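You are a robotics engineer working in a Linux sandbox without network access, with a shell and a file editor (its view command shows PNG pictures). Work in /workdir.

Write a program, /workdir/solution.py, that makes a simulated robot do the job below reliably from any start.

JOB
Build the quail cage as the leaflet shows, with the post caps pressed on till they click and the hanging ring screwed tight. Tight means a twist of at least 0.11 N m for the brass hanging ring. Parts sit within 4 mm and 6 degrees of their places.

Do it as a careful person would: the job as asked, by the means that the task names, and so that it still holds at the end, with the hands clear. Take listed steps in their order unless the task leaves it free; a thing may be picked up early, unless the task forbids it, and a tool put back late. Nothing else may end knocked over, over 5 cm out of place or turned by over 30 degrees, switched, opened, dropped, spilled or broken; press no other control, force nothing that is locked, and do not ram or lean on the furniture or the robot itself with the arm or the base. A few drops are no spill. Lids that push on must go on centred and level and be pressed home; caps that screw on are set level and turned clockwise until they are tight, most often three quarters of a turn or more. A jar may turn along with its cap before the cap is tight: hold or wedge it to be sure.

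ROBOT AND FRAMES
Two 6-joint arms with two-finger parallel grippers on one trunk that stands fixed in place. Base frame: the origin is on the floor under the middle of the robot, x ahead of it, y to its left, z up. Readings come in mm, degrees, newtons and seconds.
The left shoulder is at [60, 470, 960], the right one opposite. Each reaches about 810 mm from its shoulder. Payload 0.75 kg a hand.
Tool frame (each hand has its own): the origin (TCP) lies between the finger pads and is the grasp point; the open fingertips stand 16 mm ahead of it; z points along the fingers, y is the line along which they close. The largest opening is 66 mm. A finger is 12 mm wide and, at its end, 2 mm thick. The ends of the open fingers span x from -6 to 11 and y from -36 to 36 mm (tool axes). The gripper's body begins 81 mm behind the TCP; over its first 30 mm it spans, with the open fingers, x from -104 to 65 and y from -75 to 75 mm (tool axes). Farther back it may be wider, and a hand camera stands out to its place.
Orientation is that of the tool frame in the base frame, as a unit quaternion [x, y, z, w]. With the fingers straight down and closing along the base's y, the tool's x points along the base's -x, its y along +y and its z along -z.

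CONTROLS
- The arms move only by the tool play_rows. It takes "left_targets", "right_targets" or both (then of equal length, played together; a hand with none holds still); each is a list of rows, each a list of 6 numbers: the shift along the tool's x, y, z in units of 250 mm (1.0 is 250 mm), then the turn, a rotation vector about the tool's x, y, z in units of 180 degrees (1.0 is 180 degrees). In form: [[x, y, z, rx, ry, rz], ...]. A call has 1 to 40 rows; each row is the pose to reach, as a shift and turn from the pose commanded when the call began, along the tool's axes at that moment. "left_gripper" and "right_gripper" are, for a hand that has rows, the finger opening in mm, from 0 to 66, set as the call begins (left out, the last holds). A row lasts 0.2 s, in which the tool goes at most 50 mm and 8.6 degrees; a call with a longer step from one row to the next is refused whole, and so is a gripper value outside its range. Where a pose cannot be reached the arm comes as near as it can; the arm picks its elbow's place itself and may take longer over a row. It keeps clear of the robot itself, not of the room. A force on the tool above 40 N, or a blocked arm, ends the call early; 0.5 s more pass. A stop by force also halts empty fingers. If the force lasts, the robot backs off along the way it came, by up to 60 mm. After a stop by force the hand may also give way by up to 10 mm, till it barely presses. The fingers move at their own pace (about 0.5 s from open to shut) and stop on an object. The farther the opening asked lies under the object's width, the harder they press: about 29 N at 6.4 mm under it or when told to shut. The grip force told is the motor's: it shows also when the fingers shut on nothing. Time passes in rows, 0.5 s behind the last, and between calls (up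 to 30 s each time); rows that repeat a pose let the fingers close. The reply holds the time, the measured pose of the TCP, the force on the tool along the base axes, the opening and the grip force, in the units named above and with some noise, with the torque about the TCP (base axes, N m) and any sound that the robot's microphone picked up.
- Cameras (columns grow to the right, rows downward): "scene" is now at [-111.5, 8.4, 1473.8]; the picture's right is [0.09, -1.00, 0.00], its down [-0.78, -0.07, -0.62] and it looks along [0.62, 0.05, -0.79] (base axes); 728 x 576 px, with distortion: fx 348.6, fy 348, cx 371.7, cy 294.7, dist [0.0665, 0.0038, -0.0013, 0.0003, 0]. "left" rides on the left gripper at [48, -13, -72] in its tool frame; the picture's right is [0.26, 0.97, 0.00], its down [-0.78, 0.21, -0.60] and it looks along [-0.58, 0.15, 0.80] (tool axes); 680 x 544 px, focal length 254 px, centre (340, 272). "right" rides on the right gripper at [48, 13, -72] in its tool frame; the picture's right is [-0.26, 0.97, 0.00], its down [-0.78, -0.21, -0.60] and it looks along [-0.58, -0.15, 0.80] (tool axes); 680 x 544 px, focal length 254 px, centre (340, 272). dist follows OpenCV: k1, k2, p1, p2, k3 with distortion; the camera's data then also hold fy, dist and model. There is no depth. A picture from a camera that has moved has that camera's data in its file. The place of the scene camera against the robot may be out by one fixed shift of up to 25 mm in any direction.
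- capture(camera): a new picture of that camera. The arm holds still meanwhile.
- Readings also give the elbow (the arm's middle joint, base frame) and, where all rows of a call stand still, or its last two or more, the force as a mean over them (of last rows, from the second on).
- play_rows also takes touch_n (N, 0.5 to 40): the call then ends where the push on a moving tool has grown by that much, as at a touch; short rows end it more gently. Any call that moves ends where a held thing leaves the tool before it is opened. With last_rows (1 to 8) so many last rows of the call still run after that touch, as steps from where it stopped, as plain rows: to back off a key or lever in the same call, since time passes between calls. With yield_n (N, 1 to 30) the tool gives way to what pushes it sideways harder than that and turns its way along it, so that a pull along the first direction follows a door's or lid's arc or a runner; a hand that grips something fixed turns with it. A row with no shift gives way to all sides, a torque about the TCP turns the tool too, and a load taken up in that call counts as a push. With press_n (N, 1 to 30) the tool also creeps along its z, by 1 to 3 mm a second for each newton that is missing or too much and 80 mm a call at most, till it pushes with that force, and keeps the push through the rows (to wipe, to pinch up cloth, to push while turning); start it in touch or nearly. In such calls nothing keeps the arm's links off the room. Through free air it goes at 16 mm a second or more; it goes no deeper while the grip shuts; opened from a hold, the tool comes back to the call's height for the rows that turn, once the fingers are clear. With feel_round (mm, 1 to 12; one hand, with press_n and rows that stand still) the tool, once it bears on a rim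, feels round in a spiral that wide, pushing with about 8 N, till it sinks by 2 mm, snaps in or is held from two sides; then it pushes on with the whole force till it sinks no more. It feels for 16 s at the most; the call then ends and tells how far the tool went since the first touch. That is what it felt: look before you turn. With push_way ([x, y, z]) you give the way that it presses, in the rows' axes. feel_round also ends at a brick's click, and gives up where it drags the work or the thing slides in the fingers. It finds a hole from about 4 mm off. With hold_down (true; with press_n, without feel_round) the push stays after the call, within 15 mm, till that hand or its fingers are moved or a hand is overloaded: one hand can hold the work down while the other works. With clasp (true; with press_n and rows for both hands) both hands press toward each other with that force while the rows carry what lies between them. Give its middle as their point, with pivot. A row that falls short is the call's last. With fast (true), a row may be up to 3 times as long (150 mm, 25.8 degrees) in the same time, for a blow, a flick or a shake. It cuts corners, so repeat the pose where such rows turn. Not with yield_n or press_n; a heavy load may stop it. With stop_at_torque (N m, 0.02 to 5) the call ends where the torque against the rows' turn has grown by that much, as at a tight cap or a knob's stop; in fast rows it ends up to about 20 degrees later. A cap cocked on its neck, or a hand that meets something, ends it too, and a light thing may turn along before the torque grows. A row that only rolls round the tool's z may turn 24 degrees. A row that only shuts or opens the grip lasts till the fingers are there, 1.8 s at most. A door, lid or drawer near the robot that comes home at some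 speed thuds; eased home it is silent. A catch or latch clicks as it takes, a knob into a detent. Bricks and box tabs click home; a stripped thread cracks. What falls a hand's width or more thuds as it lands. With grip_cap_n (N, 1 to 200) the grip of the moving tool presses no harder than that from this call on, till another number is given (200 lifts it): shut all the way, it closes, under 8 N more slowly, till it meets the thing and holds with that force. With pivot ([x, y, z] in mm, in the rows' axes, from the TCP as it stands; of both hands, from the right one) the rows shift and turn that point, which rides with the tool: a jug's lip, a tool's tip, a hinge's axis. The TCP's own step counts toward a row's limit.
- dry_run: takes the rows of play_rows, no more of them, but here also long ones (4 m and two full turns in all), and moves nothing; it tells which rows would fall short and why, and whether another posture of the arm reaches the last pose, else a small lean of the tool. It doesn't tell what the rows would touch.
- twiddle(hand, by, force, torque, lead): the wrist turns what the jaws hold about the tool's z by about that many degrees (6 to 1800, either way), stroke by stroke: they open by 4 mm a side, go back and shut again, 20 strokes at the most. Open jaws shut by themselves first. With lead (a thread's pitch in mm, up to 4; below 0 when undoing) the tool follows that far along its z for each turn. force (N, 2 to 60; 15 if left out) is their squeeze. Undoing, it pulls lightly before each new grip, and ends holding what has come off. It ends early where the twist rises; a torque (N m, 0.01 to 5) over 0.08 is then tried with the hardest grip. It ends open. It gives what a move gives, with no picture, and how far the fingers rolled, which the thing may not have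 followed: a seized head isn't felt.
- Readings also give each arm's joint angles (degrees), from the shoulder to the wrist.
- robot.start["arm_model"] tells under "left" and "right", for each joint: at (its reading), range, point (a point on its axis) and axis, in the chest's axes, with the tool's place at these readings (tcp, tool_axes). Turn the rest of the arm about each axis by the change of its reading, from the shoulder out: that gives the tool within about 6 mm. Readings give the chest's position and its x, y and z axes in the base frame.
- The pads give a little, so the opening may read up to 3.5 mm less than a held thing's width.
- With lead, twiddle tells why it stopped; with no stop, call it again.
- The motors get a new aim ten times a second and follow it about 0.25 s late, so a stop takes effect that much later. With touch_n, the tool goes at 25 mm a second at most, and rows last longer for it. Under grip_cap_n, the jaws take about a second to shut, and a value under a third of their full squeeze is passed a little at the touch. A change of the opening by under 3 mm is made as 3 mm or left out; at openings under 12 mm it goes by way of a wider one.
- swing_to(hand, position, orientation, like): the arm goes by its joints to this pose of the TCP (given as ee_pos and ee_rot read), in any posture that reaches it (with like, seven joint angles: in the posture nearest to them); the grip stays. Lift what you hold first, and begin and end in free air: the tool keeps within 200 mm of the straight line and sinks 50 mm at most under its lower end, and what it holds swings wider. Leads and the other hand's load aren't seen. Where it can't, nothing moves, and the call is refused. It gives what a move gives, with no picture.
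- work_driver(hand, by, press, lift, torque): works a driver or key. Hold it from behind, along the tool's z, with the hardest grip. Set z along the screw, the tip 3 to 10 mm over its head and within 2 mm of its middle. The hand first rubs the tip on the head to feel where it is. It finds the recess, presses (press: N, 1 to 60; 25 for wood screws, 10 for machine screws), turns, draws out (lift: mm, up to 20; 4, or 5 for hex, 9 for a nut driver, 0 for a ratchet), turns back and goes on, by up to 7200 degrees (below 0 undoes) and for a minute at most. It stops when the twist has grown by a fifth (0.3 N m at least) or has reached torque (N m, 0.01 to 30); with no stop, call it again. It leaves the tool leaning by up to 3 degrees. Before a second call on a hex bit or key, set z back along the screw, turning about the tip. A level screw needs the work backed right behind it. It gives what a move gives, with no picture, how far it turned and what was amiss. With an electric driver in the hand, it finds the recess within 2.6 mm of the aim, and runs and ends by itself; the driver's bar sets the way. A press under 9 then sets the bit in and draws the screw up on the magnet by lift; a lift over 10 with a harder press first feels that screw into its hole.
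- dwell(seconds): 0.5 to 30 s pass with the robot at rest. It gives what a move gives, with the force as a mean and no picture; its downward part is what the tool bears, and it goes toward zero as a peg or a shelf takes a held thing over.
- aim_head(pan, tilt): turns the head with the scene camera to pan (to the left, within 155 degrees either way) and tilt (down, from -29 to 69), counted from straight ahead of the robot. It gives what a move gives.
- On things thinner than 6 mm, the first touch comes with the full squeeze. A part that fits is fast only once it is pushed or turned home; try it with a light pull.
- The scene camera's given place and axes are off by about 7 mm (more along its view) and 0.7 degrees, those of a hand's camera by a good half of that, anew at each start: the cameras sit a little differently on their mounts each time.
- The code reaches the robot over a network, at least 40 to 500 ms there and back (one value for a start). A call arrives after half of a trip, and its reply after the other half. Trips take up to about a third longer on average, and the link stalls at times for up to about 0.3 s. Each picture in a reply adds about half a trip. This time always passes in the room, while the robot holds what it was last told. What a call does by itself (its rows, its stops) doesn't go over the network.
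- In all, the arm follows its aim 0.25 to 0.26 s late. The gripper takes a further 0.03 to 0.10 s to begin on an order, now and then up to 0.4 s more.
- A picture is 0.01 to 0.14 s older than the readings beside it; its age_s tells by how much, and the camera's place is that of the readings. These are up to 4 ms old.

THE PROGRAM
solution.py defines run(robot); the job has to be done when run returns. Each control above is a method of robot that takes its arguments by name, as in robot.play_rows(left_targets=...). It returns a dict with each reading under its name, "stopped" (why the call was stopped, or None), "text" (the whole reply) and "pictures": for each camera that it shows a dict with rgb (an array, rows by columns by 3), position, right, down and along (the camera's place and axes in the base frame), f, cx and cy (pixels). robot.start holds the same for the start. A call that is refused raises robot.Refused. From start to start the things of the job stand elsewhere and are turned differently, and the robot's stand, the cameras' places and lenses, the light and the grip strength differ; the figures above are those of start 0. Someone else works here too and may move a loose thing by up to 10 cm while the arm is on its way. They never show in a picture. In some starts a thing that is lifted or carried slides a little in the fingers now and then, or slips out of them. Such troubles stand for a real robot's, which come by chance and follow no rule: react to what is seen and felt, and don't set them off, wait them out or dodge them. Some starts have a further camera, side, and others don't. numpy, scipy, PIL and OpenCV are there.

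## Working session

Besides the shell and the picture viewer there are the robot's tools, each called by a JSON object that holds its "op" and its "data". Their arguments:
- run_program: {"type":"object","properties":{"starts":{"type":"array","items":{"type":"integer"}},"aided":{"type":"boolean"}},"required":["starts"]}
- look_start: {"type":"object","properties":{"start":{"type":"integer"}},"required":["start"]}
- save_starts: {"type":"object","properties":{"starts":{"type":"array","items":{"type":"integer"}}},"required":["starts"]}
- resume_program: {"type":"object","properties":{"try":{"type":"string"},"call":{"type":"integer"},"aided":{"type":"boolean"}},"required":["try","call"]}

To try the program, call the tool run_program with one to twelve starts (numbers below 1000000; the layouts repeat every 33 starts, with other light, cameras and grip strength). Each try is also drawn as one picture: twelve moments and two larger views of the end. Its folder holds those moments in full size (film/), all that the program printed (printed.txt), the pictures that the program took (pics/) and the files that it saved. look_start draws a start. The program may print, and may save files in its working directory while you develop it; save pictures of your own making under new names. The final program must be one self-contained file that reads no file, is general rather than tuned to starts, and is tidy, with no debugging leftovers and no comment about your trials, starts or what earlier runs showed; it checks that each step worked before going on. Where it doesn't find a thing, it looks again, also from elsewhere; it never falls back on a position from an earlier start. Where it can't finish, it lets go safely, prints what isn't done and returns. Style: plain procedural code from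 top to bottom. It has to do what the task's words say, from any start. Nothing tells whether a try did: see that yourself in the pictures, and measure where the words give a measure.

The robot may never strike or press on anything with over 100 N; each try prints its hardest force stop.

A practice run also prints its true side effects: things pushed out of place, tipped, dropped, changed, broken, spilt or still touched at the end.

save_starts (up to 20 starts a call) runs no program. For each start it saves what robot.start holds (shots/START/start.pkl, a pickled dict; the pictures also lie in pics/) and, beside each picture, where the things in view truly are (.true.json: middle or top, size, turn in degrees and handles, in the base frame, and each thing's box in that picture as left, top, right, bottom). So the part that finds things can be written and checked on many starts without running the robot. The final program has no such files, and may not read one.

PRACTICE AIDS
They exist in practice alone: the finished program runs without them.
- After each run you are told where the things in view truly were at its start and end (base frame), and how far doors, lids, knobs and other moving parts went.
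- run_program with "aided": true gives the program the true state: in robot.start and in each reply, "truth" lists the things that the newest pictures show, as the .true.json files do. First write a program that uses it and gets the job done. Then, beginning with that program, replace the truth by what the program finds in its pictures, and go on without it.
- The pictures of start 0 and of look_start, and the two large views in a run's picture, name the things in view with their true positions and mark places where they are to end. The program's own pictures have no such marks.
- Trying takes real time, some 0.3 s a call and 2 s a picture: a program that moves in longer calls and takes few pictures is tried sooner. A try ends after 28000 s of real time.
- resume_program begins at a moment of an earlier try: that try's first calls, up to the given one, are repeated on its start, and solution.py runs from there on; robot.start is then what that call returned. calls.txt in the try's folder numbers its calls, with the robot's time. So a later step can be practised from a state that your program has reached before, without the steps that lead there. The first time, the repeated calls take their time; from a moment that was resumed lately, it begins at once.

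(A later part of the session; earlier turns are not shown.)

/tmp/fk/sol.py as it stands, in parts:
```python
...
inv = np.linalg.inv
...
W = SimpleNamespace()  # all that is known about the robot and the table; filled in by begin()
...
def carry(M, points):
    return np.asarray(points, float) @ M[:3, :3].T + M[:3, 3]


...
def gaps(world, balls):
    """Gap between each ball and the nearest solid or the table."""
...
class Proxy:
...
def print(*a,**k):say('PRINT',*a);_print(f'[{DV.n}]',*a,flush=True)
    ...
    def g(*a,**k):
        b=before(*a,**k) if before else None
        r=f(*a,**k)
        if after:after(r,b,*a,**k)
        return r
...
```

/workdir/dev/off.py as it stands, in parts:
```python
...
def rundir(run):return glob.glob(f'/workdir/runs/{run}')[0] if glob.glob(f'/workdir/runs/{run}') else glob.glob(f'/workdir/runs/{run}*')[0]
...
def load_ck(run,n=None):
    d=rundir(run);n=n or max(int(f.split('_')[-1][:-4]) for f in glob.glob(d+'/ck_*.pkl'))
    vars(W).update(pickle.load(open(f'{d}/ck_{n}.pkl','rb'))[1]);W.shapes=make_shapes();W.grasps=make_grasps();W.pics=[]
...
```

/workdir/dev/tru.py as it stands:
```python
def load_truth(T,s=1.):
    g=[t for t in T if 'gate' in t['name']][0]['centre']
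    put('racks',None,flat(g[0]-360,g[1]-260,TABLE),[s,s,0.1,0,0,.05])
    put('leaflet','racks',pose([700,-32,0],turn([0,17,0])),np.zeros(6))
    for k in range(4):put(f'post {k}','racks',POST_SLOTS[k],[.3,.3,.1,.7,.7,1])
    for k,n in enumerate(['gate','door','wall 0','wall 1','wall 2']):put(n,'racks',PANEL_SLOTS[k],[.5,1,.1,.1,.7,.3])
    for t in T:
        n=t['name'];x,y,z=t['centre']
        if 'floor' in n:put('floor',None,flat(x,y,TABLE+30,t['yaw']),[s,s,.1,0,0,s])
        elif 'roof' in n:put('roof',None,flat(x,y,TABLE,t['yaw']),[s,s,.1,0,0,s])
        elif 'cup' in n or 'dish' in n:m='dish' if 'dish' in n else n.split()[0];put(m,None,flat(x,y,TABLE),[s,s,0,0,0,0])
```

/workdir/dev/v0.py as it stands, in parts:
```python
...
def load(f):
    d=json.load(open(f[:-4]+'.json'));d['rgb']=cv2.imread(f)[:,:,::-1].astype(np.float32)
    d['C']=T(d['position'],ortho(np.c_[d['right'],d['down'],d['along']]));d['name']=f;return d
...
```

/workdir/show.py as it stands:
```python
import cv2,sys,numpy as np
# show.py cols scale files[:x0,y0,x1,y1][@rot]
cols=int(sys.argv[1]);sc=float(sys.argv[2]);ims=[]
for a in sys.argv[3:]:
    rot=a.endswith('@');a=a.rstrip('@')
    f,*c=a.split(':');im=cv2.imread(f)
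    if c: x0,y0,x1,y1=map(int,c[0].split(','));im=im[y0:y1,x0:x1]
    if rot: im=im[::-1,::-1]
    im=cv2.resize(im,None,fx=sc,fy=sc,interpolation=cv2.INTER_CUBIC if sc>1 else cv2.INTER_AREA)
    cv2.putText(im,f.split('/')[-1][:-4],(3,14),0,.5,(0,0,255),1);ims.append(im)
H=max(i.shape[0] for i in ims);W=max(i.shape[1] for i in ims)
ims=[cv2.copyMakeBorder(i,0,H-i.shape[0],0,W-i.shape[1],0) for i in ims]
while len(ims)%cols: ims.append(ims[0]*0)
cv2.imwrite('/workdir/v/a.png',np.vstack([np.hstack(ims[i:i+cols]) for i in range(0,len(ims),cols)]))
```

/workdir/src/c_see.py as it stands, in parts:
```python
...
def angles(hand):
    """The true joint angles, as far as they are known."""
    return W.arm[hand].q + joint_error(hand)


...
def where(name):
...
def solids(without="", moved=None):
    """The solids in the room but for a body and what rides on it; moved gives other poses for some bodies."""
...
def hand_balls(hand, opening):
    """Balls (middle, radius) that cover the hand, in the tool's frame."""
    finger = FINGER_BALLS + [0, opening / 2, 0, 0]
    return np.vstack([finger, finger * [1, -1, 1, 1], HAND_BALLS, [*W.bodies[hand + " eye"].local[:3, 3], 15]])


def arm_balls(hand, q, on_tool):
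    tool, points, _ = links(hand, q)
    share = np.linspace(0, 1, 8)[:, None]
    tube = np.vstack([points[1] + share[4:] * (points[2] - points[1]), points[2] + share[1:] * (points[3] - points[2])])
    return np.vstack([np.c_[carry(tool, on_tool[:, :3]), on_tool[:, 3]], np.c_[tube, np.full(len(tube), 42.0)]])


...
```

```bash
cd /workdir && grep -E "^\[(89[0-9]|9[0-9][0-9]) .*est-true" runs/022_start25/log.txt | cut -c1-250; grep -E "^\[(8[4-9][0-9]) .*est-true" runs/022_start12/log.txt | cut -c1-250 | tail -n 8; ls runs/022_start25/o_09*; python3 show.py 3 0.5 runs/022_start25/o_0905.jpg runs/022_start25/o_0906.jpg runs/022_start25/o_0899.jpg runs/022_start25/o_0920.jpg runs/022_start25/o_0921.jpg runs/022_start25/o_0902.jpg
```

```text
runs/022_start25/o_0902.jpg
runs/022_start25/o_0903.jpg
runs/022_start25/o_0905.jpg
runs/022_start25/o_0906.jpg
runs/022_start25/o_0920.jpg
runs/022_start25/o_0921.jpg
```

View /workdir/v/a.png

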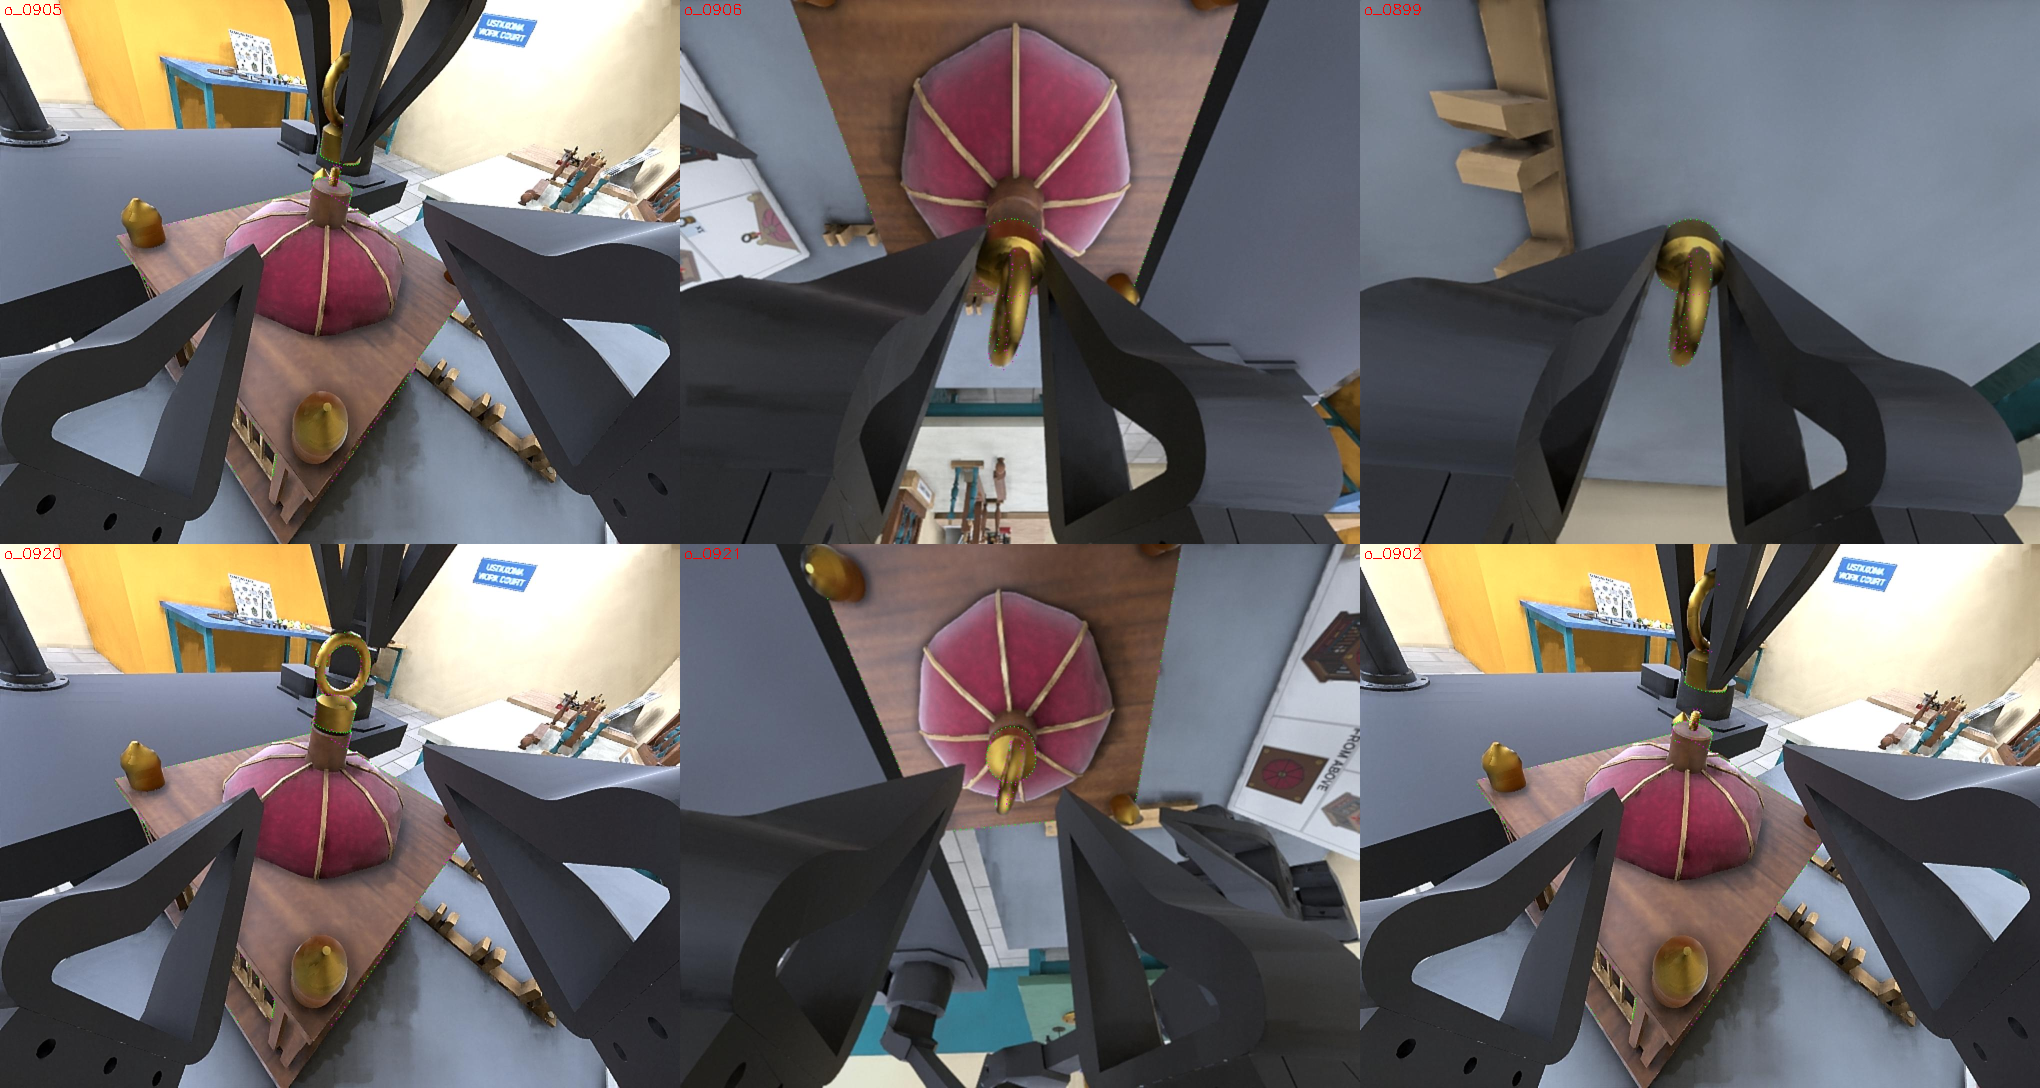

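```bash
cd /workdir && python3 dev/lg.py 022_start15 745 797 m p | cut -c1-170; grep -h "fingers 0" runs/021_start7/log.txt | tail -n 6;  grep -h "fingers 0" runs/022_start11/log.txt | tail -n 6
```

```text
746 r [242.7 13.1 962.2] err [-1.2 0. -1.9 -0.2 0. 0.1] F [-0.2, 2.7, 3.6] 
748 try slid cap 3 [-0. 0. 0. -0. 0. -0.]
748 try slid cap 3 [3.4 -0.8 4. 1. 3.6 -0.1]
748 lr p0=92 p3=88 roof=56 f=75 cap3=13 dish:[-2.1 -1.6 -0. -0. -0. 0.2] blue:[-2.3 -1.7 -0. -0. -0. 0.2] yellow:[-2.3 -1.4 -0. -0. -0. 0.2] p 0:[-2.4 -1.2 -0. 0.2 -0.3 -
749 l [257.1 55.3 1118.3] err [-1.6 -0.3 2. -0.3 -0.2 0.] F [-6.1, 14.2, -11.1] 
751 try slid cap 3 [0.2 0. -0.5 -0.1 0. -0.]
751 lr p1=83 p3=100 roof=65 f=84 cap3=54 dish:[3.4 0.3 0. -0. 0. 0.1] blue:[3.3 0.2 0. -0. 0. 0.1] yellow:[3.3 0.3 0. -0. 0. 0.1] p 0:[3.1 0.3 -0. 0.1 -0.1 0.3] p 1:[3.3 
752 r [241.5 11.2 948.7] err [0.7 -0.5 0.3 -0.3 -0.1 0.2] F [0.4, 1.1, 3.5] 
754 try slid cap 3 [-0.3 0. 0.2 0.1 0.1 0.]
754 lr p1=83 p3=100 roof=63 f=100 cap3=45
755 r [242.3 11.6 946.5] err [0. -0.6 1.1 -0.2 -0.1 0.1] F [0.5, -12.5, 0.8] 
756 r [242.3 11.6 943.] err [0.2 -0.6 -0.6 -0.3 -0.1 -0.1] F [0.7, -3.6, 2.6] 
757 r [242.3 11.6 939.5] err [-0. -0.1 -1.2 0. -0.1 0.1] F [1.1, 3.3, 3.0] c
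758 r [242.3 11.6 936.] err [-0.2 0.6 1.4 0.2 -0. 0.2] F [0.0, -1.2, 3.7] c
759 r [242.3 11.6 932.5] err [0.2 0.3 1.5 0.3 -0.1 0.1] F [-0.9, 2.2, 3.9] c
760 r [242.3 11.6 930.] err [0.4 -0.5 -0.5 -0.2 -0.1 -0.] F [-1.3, -2.8, 2.9] c
760 lowered to -0.5
761 fingers 33.5 33.7 0.0
762 r [206.6 20.9 954.] err [1. -0.6 1.4 0.1 -0.3 0.] F [1.1, -14.8, -0.2] c
763 anchor right [0.02 0.33 -0.02 0.1 0.06 -0.2]
765 try slid cap 3 [1.1 -0.3 -4.7 -0.6 -0.8 0.]
765 lr p1=79 p3=90 roof=65 f=72 cap3=65
765 sits cap 3 True [0.3 1.1]
765 presser left 0
767 r [330. -470. 1080.] err [-0.5 0.4 -0.8 -0.4 0.3 0.] F [8.3, 0.3, 5.4] 
768 l [254.8 8.2 980.3] err [0.3 -0.9 1. -0.3 -0.3 -0.1] F [-3.8, 11.3, -2.1] 
770 try slid floor [0.1 -0.3 -0. 0. -0. 0.]
770 try slid roof [0.3 -0.4 0.1 0. 0. 0.2]
770 rl p1=90 p3=100 roof=87 f=64 roof:[2.1 -1.6 0.3 0.1 -0.4 -0.4]
771 l [255.2 7.9 963.2] err [0.3 -0.1 -0.1 0.2 0.1 -0.1] F [2.1, -4.0, 5.6] 
772 l [255.2 7.9 955.2] err [0.1 0. 0.4 0.2 0.1 -0.1] F [1.6, -3.5, 4.9] c
773 SOUND ['heard: snap']
773 pressed 6 [-1.6 -1.5 4.3 -0.6 -0.2 -0.3] [0.8, -4.0, 14.9] 12.2 clicks 1
774 pressed 0 [-2.3 -0.1 4.4 -0.2 -0.1 -0.3] [-5.6, 11.6, -0.1] 12.2 clicks 1
775 l [255.2 7.9 980.2] err [-0.6 0.1 -1.5 0.3 0.3 -0.2] F [-7.4, 15.5, -6.0] c
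776 anchor left [-0.05 0.31 -0. 0.02 -0.01 0.]
776 CK place_ring
776 plan ring None
776 plan ring ('left', 2.53, 'tilt', 54, 'w', 33.2, array([0. , 0. , 31.3]), 'drop', 0)
778 l [320.1 510.4 777.9] err [0.2 -0.2 1.7 0.3 -0. -0.1] F [4.1, -1.8, 3.6] 
779 l ring=78 ring:[1. 2.1 -0.1 -0.1 -0. 0.1]
780 l [319.8 530.5 763.5] err [1.1 -0.9 0.7 0.2 -0.1 0.2] F [4.3, -2.1, 2.3] 
781 l ring=85
782 l [320. 535.6 759.8] err [2.8 -3.9 3.5 0.1 -0.1 -1.1] F [-1.2, -10.5, 22.0] 
783 l [320. 535.6 759.8] err [3. -3.7 2.8 -0.1 -0.3 -1.] F [-2.8, -10.8, 24.9] 
784 STOPPED play_rows stopped in row 4 (left hand): the force on the tool passed its limit at 60 N (the readings are from after the stop); the commanded pose is now the m
784 PRINT Trying again: the left arm was stopped: stopped in row 4 (left hand): the force on the tool passed its limit at 60 N (the readings are from after the stop); the
785 fingers 65.2 65.3 0.1
786 l [325.6 508.7 781.] err [3.8 0.1 3.2 0.1 -1.1 0.5] F [-3.5, 3.2, -6.4] c
787 anchor left [0.07 0.08 -0.06 0.16 -0. 0.]
788 fingers 47.7 47.7 0.1
788 plan ring None
788 plan ring ('left', 2.52, 'tilt', 54, 'w', 33.2, array([0. , 0. , 31.3]), 'drop', 0)
789 l [321.7 513. 777.9] err [-1.9 3.3 -0.6 0.6 0. 0.8] F [0.5, -0.7, 3.5] 
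790 l ring=81
791 l [320.5 531.5 763.5] err [1.4 -0.2 -0.2 -0.1 -0.3 0.2] F [4.7, -5.4, 8.4] 
792 l ring=75
793 l [320.2 536.2 759.8] err [3.5 -4. 2.7 -0.3 -0.7 -0.8] F [2.4, -10.3, 20.6] 
794 l [320.2 536.2 759.8] err [3.6 -3.9 2.5 -0.3 -0.7 -0.8] F [0.9, -11.7, 22.8] 
795 STOPPED play_rows stopped in row 4 (left hand): the force on the tool passed its limit at 48 N (the readings are from after the stop); the commanded pose is now the m
795 PRINT Trying again: the left arm was stopped: stopped in row 4 (left hand): the force on the tool passed its limit at 48 N (the readings are from after the stop); the
796 fingers 65.2 65.3 0.0
797 l [327. 509.4 781.8] err [3.2 0.2 3.2 -0.2 -1.2 1.] F [-3.7, 2.9, -6.7] c
[728 1172s]   fingers 0 21.1 33.0
[754 1233s]   fingers 0 22.4 32.7
[758 1258s]   fingers 0 22.7 32.6
[762 1282s]   fingers 0 22.7 32.8
[766 1308s]   fingers 0 23.5 33.5
[770 1333s]   fingers 0 23.0 32.9
[901 1348s]   fingers 0 22.7 33.2
[927 1399s]   fingers 0 21.2 33.1
[931 1415s]   fingers 0 21.2 32.8
[935 1431s]   fingers 0 21.2 33.3
[939 1447s]   fingers 0 21.2 32.9
[943 1464s]   fingers 0 21.2 32.7
```

```bash
cd /workdir && grep -n "def hand_balls" -A32 src/c_see.py | cut -c1-150; cat > /tmp/a.py <<'E'
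exec(open('/workdir/dev/off.py').read())
L=pickle.load(open(rundir('022_start15')+'/log.pkl','rb'))
load_ck('022_start15',776)
for e in L:
    if e[0] in(780,782,783):
        W.arm['left'].q=e[3];q=angles('left');b=arm_balls('left',q,hand_balls('left',51));g=gaps(solids(without='ring'),b);T=where('left')
        k=np.argsort(g)[:4];print(e[0],T[:3,3],T[:3,0],T[:3,2]);print(np.c_[g[k],b[k],carry(inv(T),b[k,:3])])
print(where('racks')[:3,3],where('ring'))
E
python3 /tmp/a.py; python3 show.py 2 0.5 runs/022_start15/o_0781.jpg runs/022_start15/o_0792.jpg; ls runs/022_start15/film
```

```text
399:def hand_balls(hand, opening):
400-    """Balls (middle, radius) that cover the hand, in the tool's frame."""
401-    finger = FINGER_BALLS + [0, opening / 2, 0, 0]
402-    return np.vstack([finger, finger * [1, -1, 1, 1], HAND_BALLS, [*W.bodies[hand + " eye"].local[:3, 3], 15]])
403-
404-
405-def arm_balls(hand, q, on_tool):
406-    tool, points, _ = links(hand, q)
407-    share = np.linspace(0, 1, 8)[:, None]
408-    tube = np.vstack([points[1] + share[4:] * (points[2] - points[1]), points[2] + share[1:] * (points[3] - points[2])])
409-    return np.vstack([np.c_[carry(tool, on_tool[:, :3]), on_tool[:, 3]], np.c_[tube, np.full(len(tube), 42.0)]])
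410-
411-
412-def arm_balls_seen(camera):
413-    return np.vstack([arm_balls(h, angles(h), hand_balls(h, W.arm[h].opening)) for h in HANDS if h != camera])
414-
415-
780 [321.7  529.36 762.69] [ 0.05 -0.63 -0.78] [-0.05  0.78 -0.63]
[[ -1.11 339.44 443.88 770.42  15.    48.25 -11.63 -72.23]
 [  7.47 329.14 423.95 786.1   18.    48.     0.   -97.  ]
 [ 15.04 294.35 535.5  749.64   1.6    5.    26.9   14.4 ]
 [ 15.29 348.01 539.35 749.89   1.6    5.   -26.9   14.4 ]]
782 [323.74 531.1  761.26] [ 0.04 -0.63 -0.78] [-0.04  0.78 -0.63]
[[ -0.24 339.84 445.33 769.34  15.    48.25 -11.63 -72.23]
 [  6.71 329.16 425.66 785.09  18.    48.     0.   -97.  ]
 [ 13.59 296.51 537.71 748.19   1.6    5.    26.9   14.4 ]
 [ 13.83 350.24 540.53 748.43   1.6    5.   -26.9   14.4 ]]
783 [323.89 531.37 760.65] [ 0.04 -0.63 -0.77] [-0.04  0.77 -0.63]
[[ -0.08 340.09 445.66 769.1   15.    48.25 -11.63 -72.23]
 [  6.42 329.38 426.04 784.9   18.    48.     0.   -97.  ]
 [ 12.86 296.7  537.9  747.46   1.6    5.    26.9   14.4 ]
 [ 13.26 350.42 540.79 747.86   1.6    5.   -26.9   14.4 ]]
[ -3.41  92.72 733.16] [[  1.     0.02   0.07 314.9 ]
 [  0.07  -0.27  -0.96 583.33]
 [  0.     0.96  -0.27 748.59]
 [  0.     0.     0.     1.  ]]
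00_0s.png
01_32s.png
02_90s.png
03_135s.png
04_218s.png
05_305s.png
06_472s.png
07_644s.png
08_794s.png
09_930s.png
10_1147s.png
11_1295s.png
```

View /workdir/v/a.png

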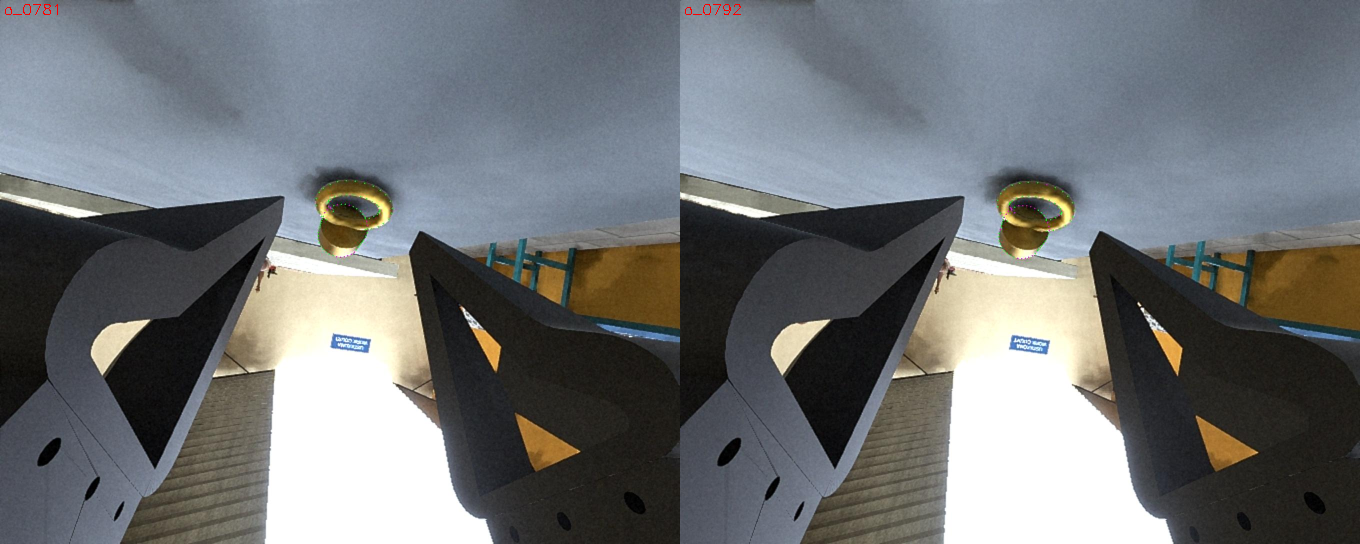

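```bash
cd /workdir && grep -n -E "ring" runs/022_start0/log.txt | grep -E "discover|plan|CK|PRINT|MOVED" | cut -c1-190 | head -n 16; python3 dev/lg.py 022_start0 990 1012 m p | cut -c1-170
```

```text
10:[8 13s]   discover left dish[371. 205. 733.] blue[297. 371. 733.] yellow[361. 131. 733.] ring[252. 290. 748.] scans dis43 dis91 dis16 dis23 blu89 yel79 yel39 yel30 rin32 rin62 rin40 cap51
86:[58 109s] CK clear_away ring left wall 184 cpu 13
1119:[895 1423s] CK place_ring  wall 2567 cpu 118
1120:[895 1423s] plan ring None
1121:[895 1423s] plan ring None
1122:[895 1423s] plan ring ('left', 1.27, 'tilt', 100, 'w', 23.6, array([0., 0., 7.]), 'drop', 0)
1147:[916 1456s] plan ring None
1148:[916 1456s] plan ring ('left', 1.18, 'tilt', 60, 'w', 33.2, array([ 0. ,  0. , 31.3]), 'drop', 0)
1170:[937 1492s] plan ring ('left', 1.49, 'tilt', 0, 'w', 23.6, array([0., 0., 9.]), 'drop', 0)
1292:[1040 1770s] PRINT Trying again: not found: ring
1337:[1072 1846s] PRINT Trying again: not found: ring
1380:[1102 1916s] PRINT Trying again: not found: ring
1425:[1136 2000s] PRINT STOPPED AS not found: ring
990 fingers 52 52.0 0.1
991 roll (-20.0, 8) {} True q5 20 [0.6 -0.4 0.1] [-0.22, -0.26, -0.03] [-4.2, 6.8, -2.7]
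992 fingers 0 21.2 28.0
993 STOPPED play_rows stopped in row 3 (left hand): the torque grew by the amount asked; the commanded pose is now the measured one
993 roll (160.0, 5) {'stop_at_torque': 0.17} False q5 12 [-0.1 0.2 0.] [-0.31, -0.19, -0.04] [-4.0, 6.1, -0.9]
994 STOPPED play_rows stopped in row 3 (left hand): the torque grew by the amount asked; the commanded pose is now the measured one
994 roll (160.0, 4) {'stop_at_torque': 0.17} False q5 9 [-0.3 0.2 -0.] [-0.29, -0.15, -0.06] [-3.6, 7.3, -0.3]
995 fingers 36.6 36.4 0.1
996 l [337.5 87. 1038.1] err [0.4 0.5 8. -0.9 -1. 0.5] F [-9.8, 13.2, -9.5] c
997 anchor left [-0. 0.26 -0.02 -0. 0.04 0.]
999 try slid ring [-0. 0. -0. 0. -0. 0.]
999 try slid ring [0.5 1.9 -1.6 4. -1.1 0.]
999 rl p2=66 p3=65 roof=81 f=42 ring=30 p 2:[1.6 1.4 0. 0.2 -0. 0.3] roof:[3. 0.5 -0.5 0. -0. 0.5] ring:[2.9 0.5 -0.5 0. -0. 0.5]
1002 r [276.2 59.9 989.5] err [1.5 -1.1 3.1 0.7 -0.1 -0.4] F [-2.8, -9.2, 1.9] 
1004 try slid ring [0. 0. 0. -0. -0. -0.]
1004 rl roof=93 ring=35
1007 r [349.9 -19.9 1001.] err [-2.1 1.9 -0.2 0.1 -0.5 0.6] F [-8.4, -9.9, -0.2] 
1009 try slid floor [0.1 -1. 0. 0. 0. -0.3]
1009 try slid ring [-0. 0. 0. 0. -0. 0.]
1009 try slid ring [0.4 1.7 -1.3 4.5 -1.2 -0.]
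1009 rl p2=52 roof=79 f=10 ring=33
1009 discover left scans
1011 l [242.6 67.9 989.6] err [-0.9 1.8 2. -0.3 -0.4 0.5] F [0.2, 13.6, -0.1] 
1012 l p1=77 roof=51 f=93
1012 discover left scans
```

```bash
cd /workdir && python3 dev/lg.py 022_start29 52 72 m p | cut -c1-170; echo; python3 dev/lg.py 022_start24 765 812 m p | cut -c1-150
```

```text
52 l [362.9 -130.4 754.2] err [0.4 -0.2 -0.8 0.2 -0. 0.3] F [-8.5, 17.2, 4.3] 
53 fingers 0 16.7 33.5
54 l [363.2 -130.7 787.8] err [-0.6 -0.1 -0.2 -0.2 -0.1 -0.2] F [8.9, -15.0, -6.5] c
55 try slid cap 1 [-0. 0. -0. -0. -0. -0.]
55 try slid cap 1 [0.1 -0.5 -2.9 -9.1 -1.7 -0.]
55 l cap1=33 | cap 1[ 0.5 10. -4. ]t86/86.1
57 l [498.6 479.1 787.7] err [-0.1 0.5 -0.1 0.1 -0. 0.1] F [-2.2, 0.0, 2.8] 
58 l cap1=76 cap 1:[1.2 -3.7 5.3 0.8 0.5 0.6] | cap 1[-1.5 5.7 2.7]t87/87.2
59 l [495.9 483.3 752.6] err [1.3 -0.1 1.6 0.1 -0.1 -0.] F [-7.2, -2.6, 6.0] 
60 l [495.9 483.3 749.1] err [2.3 0. 4.7 -0.1 -0.5 0.2] F [1.1, 0.0, 11.0] 
61 l [495.9 483.3 746.6] err [2.7 0.3 7. -0.3 -0.8 0.3] F [-11.8, -2.6, 18.9] c
61 lowered to 5.9
62 l [498.6 483.6 757.6] err [-1. -0.6 0.6 -0.1 -0. -0.1] F [8.5, 0.9, -9.1] c
63 l [495.9 483.3 752.6] err [0.7 0.3 1.6 -0.1 -0.2 -0.1] F [-10.2, -2.0, 9.4] 
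64 l [495.9 483.3 749.1] err [2. 0.1 4.8 -0.1 -0.6 -0.3] F [-10.7, -0.7, 16.6] 
65 l [495.9 483.3 746.6] err [3.4 0. 6.9 -0.4 -0.8 0.3] F [-3.8, 3.6, 22.7] c
65 lowered to 5.9
66 l [499.3 483.4 757.6] err [-1.3 -2.5 -0. -0.1 0.1 -0.4] F [7.6, 1.9, -7.8] c
67 l [495.9 483.3 752.6] err [1.1 -0.7 1.4 -0.3 -0.1 0.] F [-11.4, -4.0, 13.2] 
68 l [495.9 483.3 749.1] err [2. -0.4 4.6 -0.2 -0.4 0.1] F [-3.8, -0.7, 19.9] 
69 l [495.9 483.3 746.6] err [2.8 -0.1 6.9 -0.3 -0.7 0.5] F [-5.8, 0.4, 24.6] c
69 lowered to 5.9
70 l [498.7 483.2 757.6] err [-1.3 -0.6 -0.2 -0.1 0.1 -0.2] F [9.4, 1.4, -7.5] c
71 l [495.9 483.3 752.6] err [1. 0.8 1.4 0.2 -0.2 0.3] F [-12.4, -0.6, 16.8] 
72 l [495.9 483.3 749.1] err [2.5 0.6 4.8 0.1 -0.5 0.4] F [-12.8, 0.4, 21.2] 

765 r [515.4 -227.5 753.9] err [-0.2 -0.8 0.6 0. -0.1 -0.1] F [-7.7, -6.2, 4.7] 
766 fingers 0 19.4 33.1
767 r [515.5 -228.1 789.3] err [1.1 -0.6 1.2 0. -0.1 0.] F [8.6, 6.3, -7.7] c
768 try slid cap 3 [0. 0. 0. 0. 0. -0.]
768 r cap3=60 cap 3:[-7.3 5. 2.7 3.8 7.9 -3.3]
770 r [296. -1.2 956.3] err [-1. 0.6 2.3 0.4 -0.5 0.1] F [1.8, 2.2, 4.5] 
772 try slid cap 3 [-0. 0. -0. -0. -0. -0.]
772 try slid cap 3 [-1.7 5.4 3.9 1.1 0.3 0.1]
772 lr p1=84 p3=89 roof=85 f=85 cap3=44
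773 l [289.9 141.5 981.5] err [0.2 1.4 -2.9 0.5 -0.1 -0.] F [9.7, -7.1, -2.0] 
775 try slid floor [0.1 0.2 -0. 0. -0. 0.2]
775 try slid cap 3 [-0. 0. -0. 0. 0. 0.]
775 try slid cap 3 [0.7 0.1 -11.2 -20.1 -5.1 -1.3]
775 lr p3=65 roof=83 f=56 cap3=80 cap 3:[-1. -1.8 -12.8 -23.6 -8.3 -0.9]
776 r [299.7 -4.6 950.] err [0.7 -0.9 3.2 0.4 -0.3 0.1] F [-1.3, -0.4, 6.4] 
778 try slid cap 3 [0.3 -0.3 0.3 0.2 -0.1 0.2]
778 try slid cap 3 [-0.1 1.2 0.2 4.4 1. 0.3]
778 lr p3=73 roof=88 f=83 cap3=47 p 2:[1.6 1.5 0. -0. -0. 0.1] cap 3:[-1.2 -1.7 -1.2 -0.2 -0.2 0.2]
779 r [300.6 -3.2 947.7] err [-0.5 0.2 4.3 0.7 0.2 0.] F [-6.5, -10.5, 5.6] 
780 r [300.6 -3.2 947.7] err [0.4 1.2 4.7 0.7 0.4 -0.4] F [-4.1, -8.6, 8.2] 
781 r [300.6 -3.2 947.7] err [0.6 1.5 4.7 0.7 0.2 -0.4] F [1.2, -0.3, 11.8] 
782 r [300.6 -3.2 947.7] err [0.4 1.4 4.7 0.7 0.2 -0.3] F [-2.5, -1.2, 12.8] 
783 r [300.6 -3.2 944.2] err [0.7 1.4 8.2 0.9 -0.5 -0.] F [-2.7, -1.4, 15.0] 
783 lowered to 21.4
784 r [301.3 -1.8 952.6] err [0. 0. -0.1 0. 0.1 -0.1] F [-2.0, -2.4, 14.9] c
785 anchor right [-0. 0.01 0.01 0.1 -0. 0.]
786 r [300.6 -3.2 949.7] err [0.3 1.3 2.8 0.3 0.2 0.] F [-5.0, -4.7, 6.8] 
788 try slid cap 3 [0.1 0.4 0.3 0.8 -0.3 0.1]
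788 lr p3=80 roof=86 f=86 cap3=58
789 r [302.3 -2.2 947.6] err [-0.4 1.2 5. 0.5 0.1 0.1] F [-8.8, -8.8, 10.5] 
790 r [302.3 -2.2 947.6] err [-0.3 1.2 5. 0.5 0. 0.2] F [-1.4, -0.8, 15.6] 
791 r [302.3 -2.2 947.6] err [-0.2 1.2 4.9 0.6 0.1 0.1] F [-0.8, -0.6, 16.4] 
792 r [302.3 -2.2 947.6] err [-0.1 1.2 4.9 0.6 0.2 0.] F [-1.0, -0.6, 17.4] 
792 lowered to 21.6
793 r [302.2 -1. 952.5] err [-0. -0. 0.1 -0. -0. 0.] F [-1.0, -1.6, 16.6] c
794 anchor right [-0. 0.01 0.01 0.1 -0. -0.1]
795 r [302.3 -2.2 949.6] err [0.4 0.8 2.8 0.5 -0.1 -0.1] F [5.8, 4.1, 12.6] 
798 l [148.1 26.6 1007.5] err [1.1 0.3 -0.7 0.1 0.3 0.] F [3.5, 13.6, -0.9] 
800 try slid cap 3 [0.2 -0. 0.4 -1.1 0.9 0.1]
800 lr p1=85 p3=95 roof=71 f=85 cap3=48
802 l [292.3 54.3 1017.1] err [2.9 0.5 0.4 -0.2 -0.5 0.1] F [4.3, -9.6, -0.5] 
804 try slid cap 3 [-0.2 0. -0.5 -0.3 -0.2 -0.5]
804 lr p3=93 roof=73 f=44 cap3=59
805 r [302.8 -2.9 947.4] err [-1.5 1.1 4.6 0.7 0.6 -0.] F [1.6, 2.0, 14.1] 
806 r [302.8 -2.9 947.4] err [-1.3 1. 4.5 0.8 0.6 -0.1] F [-0.6, -0.9, 15.8] 
807 r [302.8 -2.9 947.4] err [0.3 1.5 5.1 0.4 -0.4 0.3] F [-8.0, -7.3, 14.1] 
808 r [302.8 -2.9 947.4] err [0.5 1.9 5. 0.9 0.3 -0.4] F [0.9, 0.9, 16.7] 
808 lowered to 21.7
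809 r [303.2 -1. 952.2] err [0.1 -0. 0.1 0. 0.1 -0.1] F [1.2, 2.0, 16.9] c
810 anchor right [0. 0. 0.01 0.1 0. 0.1]
811 r [302.8 -2.9 949.4] err [-0.2 0.7 2.9 0.4 0.5 -0.1] F [-5.0, -3.5, 8.9] 
```

```bash
cd /workdir && python3 dev/lg.py 022_start0 960 990 m | grep -E "roll|fingers 0|lowered" | cut -c1-150; python3 dev/lg.py 022_start29 44 52 m p | cut -c1-170;  python3 dev/lg.py 022_start24 757 765 m p | cut -c1-170; python3 show.py 4 0.75 runs/022_start0/o_0998.jpg:340,100,1020,640 runs/022_start0/o_1003.jpg:340,100,1020,640 runs/022_start29/o_0055.jpg:340,200,1020,740 runs/022_start29/o_0058.jpg:340,200,1020,740 runs/022_start24/o_0768.jpg:340,200,1020,740 runs/022_start24/o_0774.jpg:340,100,1020,640 runs/022_start24/o_0777.jpg:340,100,1020,640  runs/022_start24/o_0803.jpg:340,100,1020,640
```

```text
961 lowered to 6.8
964 roll (160.0, 5) {'stop_at_torque': 0.17} True q5 -160 [3.7 3. -6.8] [0.29, 0.19, 0.04] [4.3, -5.8, 5.0]
966 roll (-20.0, 8) {} True q5 20 [0. -0.1 -0.2] [-0.03, -0.06, -0.03] [1.5, -0.3, 1.2]
967 fingers 0 21.1 29.0
968 roll (160.0, 5) {'stop_at_torque': 0.17} True q5 -160 [-0.6 0.2 -0.3] [-0.06, -0.16, 0.05] [-5.5, 8.2, 0.8]
970 roll (-20.0, 8) {} True q5 20 [0.4 -0.3 0.3] [0.14, 0.04, -0.04] [-1.6, 2.2, 0.6]
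971 fingers 0 21.1 28.5
972 roll (160.0, 5) {'stop_at_torque': 0.17} True q5 -160 [-0.2 -0.1 -0.5] [0.01, -0.07, 0.04] [-3.7, 4.4, -0.3]
974 roll (-20.0, 8) {} True q5 20 [0.7 -0.5 -0.2] [-0.06, -0.12, -0.06] [1.0, -1.8, 0.0]
975 fingers 0 21.1 29.2
976 roll (160.0, 5) {'stop_at_torque': 0.17} True q5 -160 [-0.4 0.5 -0.4] [0.01, 0.12, 0.08] [-2.0, 1.8, -1.0]
978 roll (-20.0, 8) {} True q5 20 [0.4 -0.9 -0.1] [0.01, -0.06, -0.01] [3.1, -4.2, 2.5]
979 fingers 0 21.1 28.6
980 roll (160.0, 5) {'stop_at_torque': 0.17} True q5 -160 [-0.5 0.3 -0.2] [-0.08, -0.19, 0.06] [-1.5, 2.7, 0.1]
982 roll (-20.0, 8) {} True q5 20 [0.5 -0.3 -0.2] [-0.16, -0.19, 0.01] [-2.8, 3.3, -1.9]
983 fingers 0 21.2 29.0
984 roll (160.0, 5) {'stop_at_torque': 0.17} True q5 -160 [-0.5 0.1 -0.4] [0.36, 0.27, 0.04] [6.6, -8.8, 10.8]
986 roll (-20.0, 8) {} True q5 20 [0.7 0.1 -0.2] [-0.15, -0.04, -0.03] [-3.3, 4.2, -2.4]
987 fingers 0 21.2 29.0
988 roll (160.0, 5) {'stop_at_torque': 0.17} False q5 -159 [-0.8 -0.1 -0.7] [-0.28, -0.27, 0.06] [-5.4, 7.2, -0.2]
989 roll (160.0, 4) {'stop_at_torque': 0.17} True q5 -159 [-0.2 0.2 0.1] [-0.29, -0.28, 0.18] [-4.5, 6.0, -0.4]
44 r dish=70 | dish[0.4 4.7 0. ]t0/0.1
44 CK clear_away blue None
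44 CK clear_away yellow None
44 CK clear_away cap 2 None
44 CK clear_away cap 3 None
44 CK clear_away ring left
44 plan ring None
44 plan ring None
44 CK clear_away cap 0 right
44 CK clear_away cap 1 left
44 plan cap 1 ('left', 3.05, 'tilt', 120, 'w', 20.5, array([0., 0., 12.]), 'drop', 0)
44 plan cap 1 ('left', 3.05, 'tilt', 120, 'w', 20.5, array([0., 0., 12.]), 'drop', 0)
47 l [358.4 -106.1 791.7] err [0. 0.1 0.7 0. 0.1 -0.1] F [1.5, -2.7, 4.1] 
48 l cap1=93 | cap 1[ 2.2 3.3 -0.1]t86/86.2
49 l [360.5 -118.2 772.6] err [0.2 -1.2 0.5 -0.3 -0.2 -0.2] F [-8.0, 14.0, 4.5] 
50 l cap1=85 | cap 1[ 2.3 3.1 -0.2]t86/86.3
51 l [361.3 -121.7 767.5] err [0.6 0.6 0.7 -0.3 -0.1 0.2] F [-9.7, 14.1, 2.9] 
52 l [362.9 -130.4 754.2] err [0.4 -0.2 -0.8 0.2 -0. 0.3] F [-8.5, 17.2, 4.3] 
757 anchor right [-0. 0.42 0.1 0.1 0.03 0.]
758 try slid cap 3 [0. 0. 0. 0. 0. 0.]
758 try slid cap 3 [0.5 1.4 0. 0. 0. 21.9]
758 r cap3=64 cap 3:[-0. 2.1 0. 0. 0. 27.9]
758 plan cap 3 ('right', 0.84, 'tilt', 48, 'w', 20.5, array([0., 0., 12.]), 'drop', 0)
759 r [493. -213.5 789.2] err [0. 3.3 1.8 0.6 -0.1 0.4] F [9.3, 8.6, -5.9] 
760 l [213.8 23.3 1030.8] err [-1. 0.3 0.6 -0.2 -0.1 -0.3] F [-1.5, 9.8, -1.4] 
761 try slid cap 3 [-0.9 -0.1 0. -0. -0.1 -1.8]
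761 r cap3=69
762 r [504.3 -221.3 771.1] err [-0.1 0.5 0.9 0.1 -0.2 0.] F [-8.6, -5.4, 4.3] 
763 try slid cap 3 [-0.5 0.9 0. -0. -0. 0.2]
763 r cap3=56
764 r [506.9 -222.4 766.4] err [0.4 -0.1 0.6 0. -0.1 -0.] F [-8.5, -6.4, 4.9] 
765 r [515.4 -227.5 753.9] err [-0.2 -0.8 0.6 0. -0.1 -0.1] F [-7.7, -6.2, 4.7] 
```

View /workdir/v/a.png

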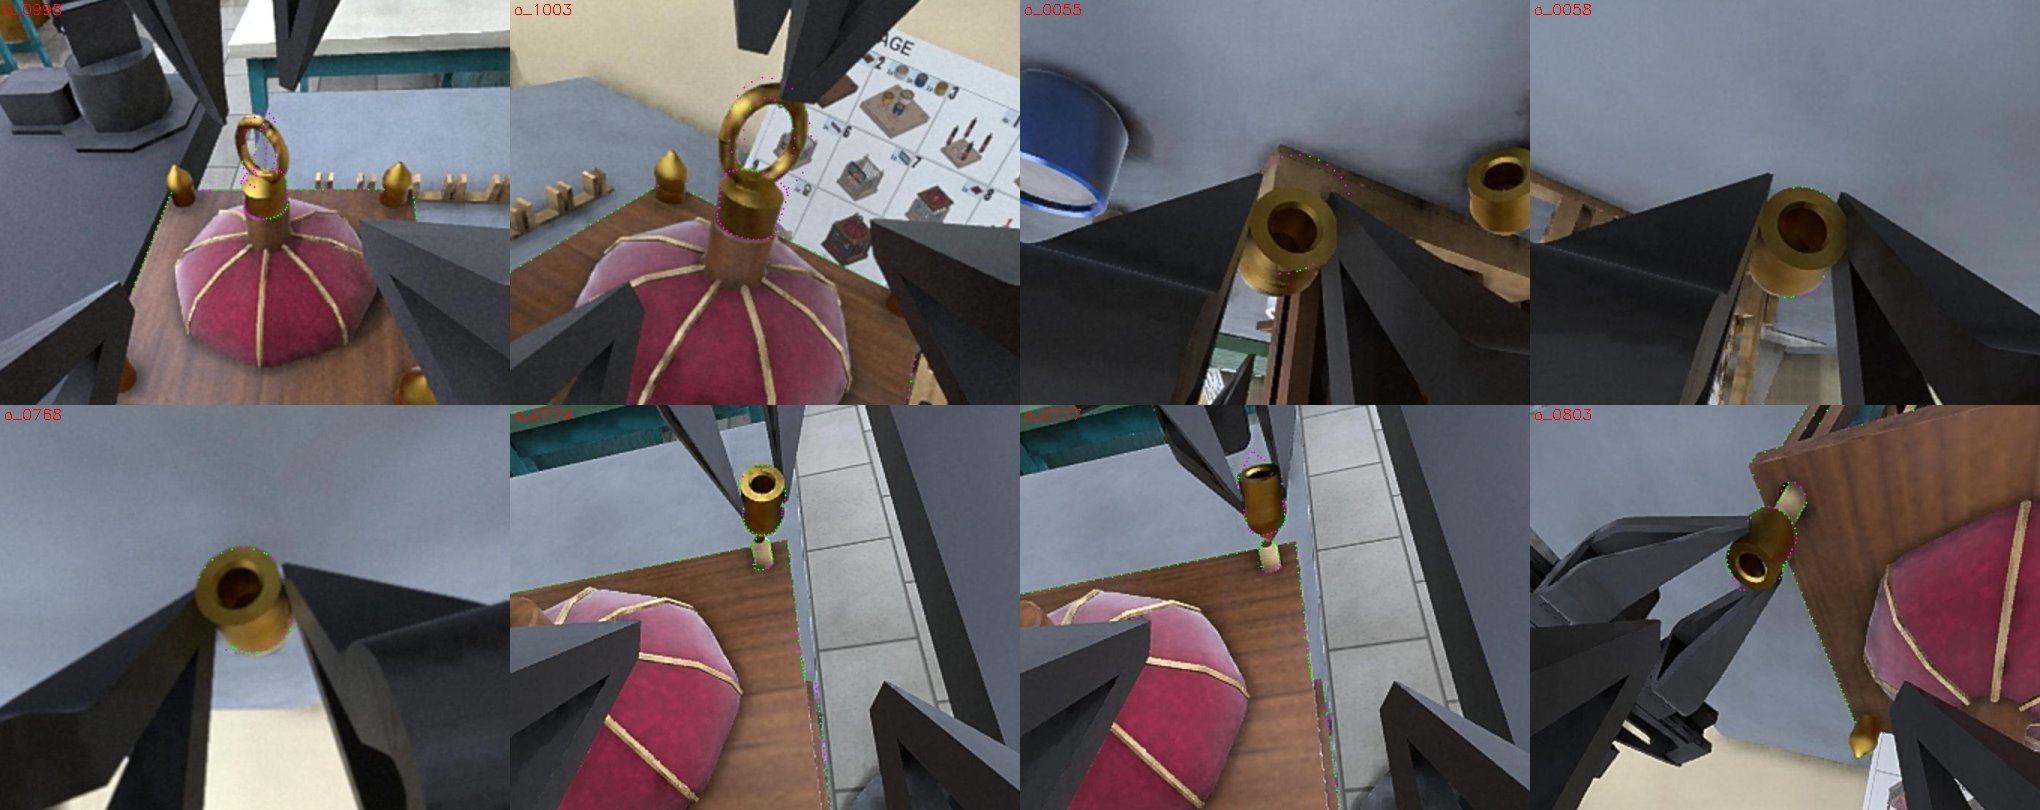

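```bash
cd /workdir && python3 dev/lg.py 022_start3 380 700 | grep -E "CK|lowered|go_on|sits|PRINT|STOPP|MOVED|SOUND" | cut -c1-150 | head -n 70
```

```text
387 lowered to 121.1
396 lowered to 0.6
396 go_on 0.6
401 sits wall 2 True [1.7 1.]
401 CK place_wall back
432 lowered to 120.9
441 lowered to 0.0
441 go_on 0.0
446 sits wall 1 True [0.5 0.2]
446 CK place_wall right
482 lowered to 121.5
491 lowered to 15.0
491 go_on 15.0
496 sits wall 0 True [1. 1.6]
496 CK place gate
528 lowered to 121.0
535 lowered to 46.9
535 go_on 46.9
540 sits gate True [1.2 2.1]
540 CK place door
572 lowered to 75.5
574 go_on 94.0
576 PRINT Trying again: the left arm does not reach far enough
594 lowered to 114.8
603 lowered to 119.6
618 lowered to 75.0
622 lowered to 32.7
622 go_on 32.7
627 sits door True [1.9 0.3]
627 CK place roof
653 lowered to 26.2
663 lowered to 26.0
679 lowered to 16.4
690 go_on 23.0
```

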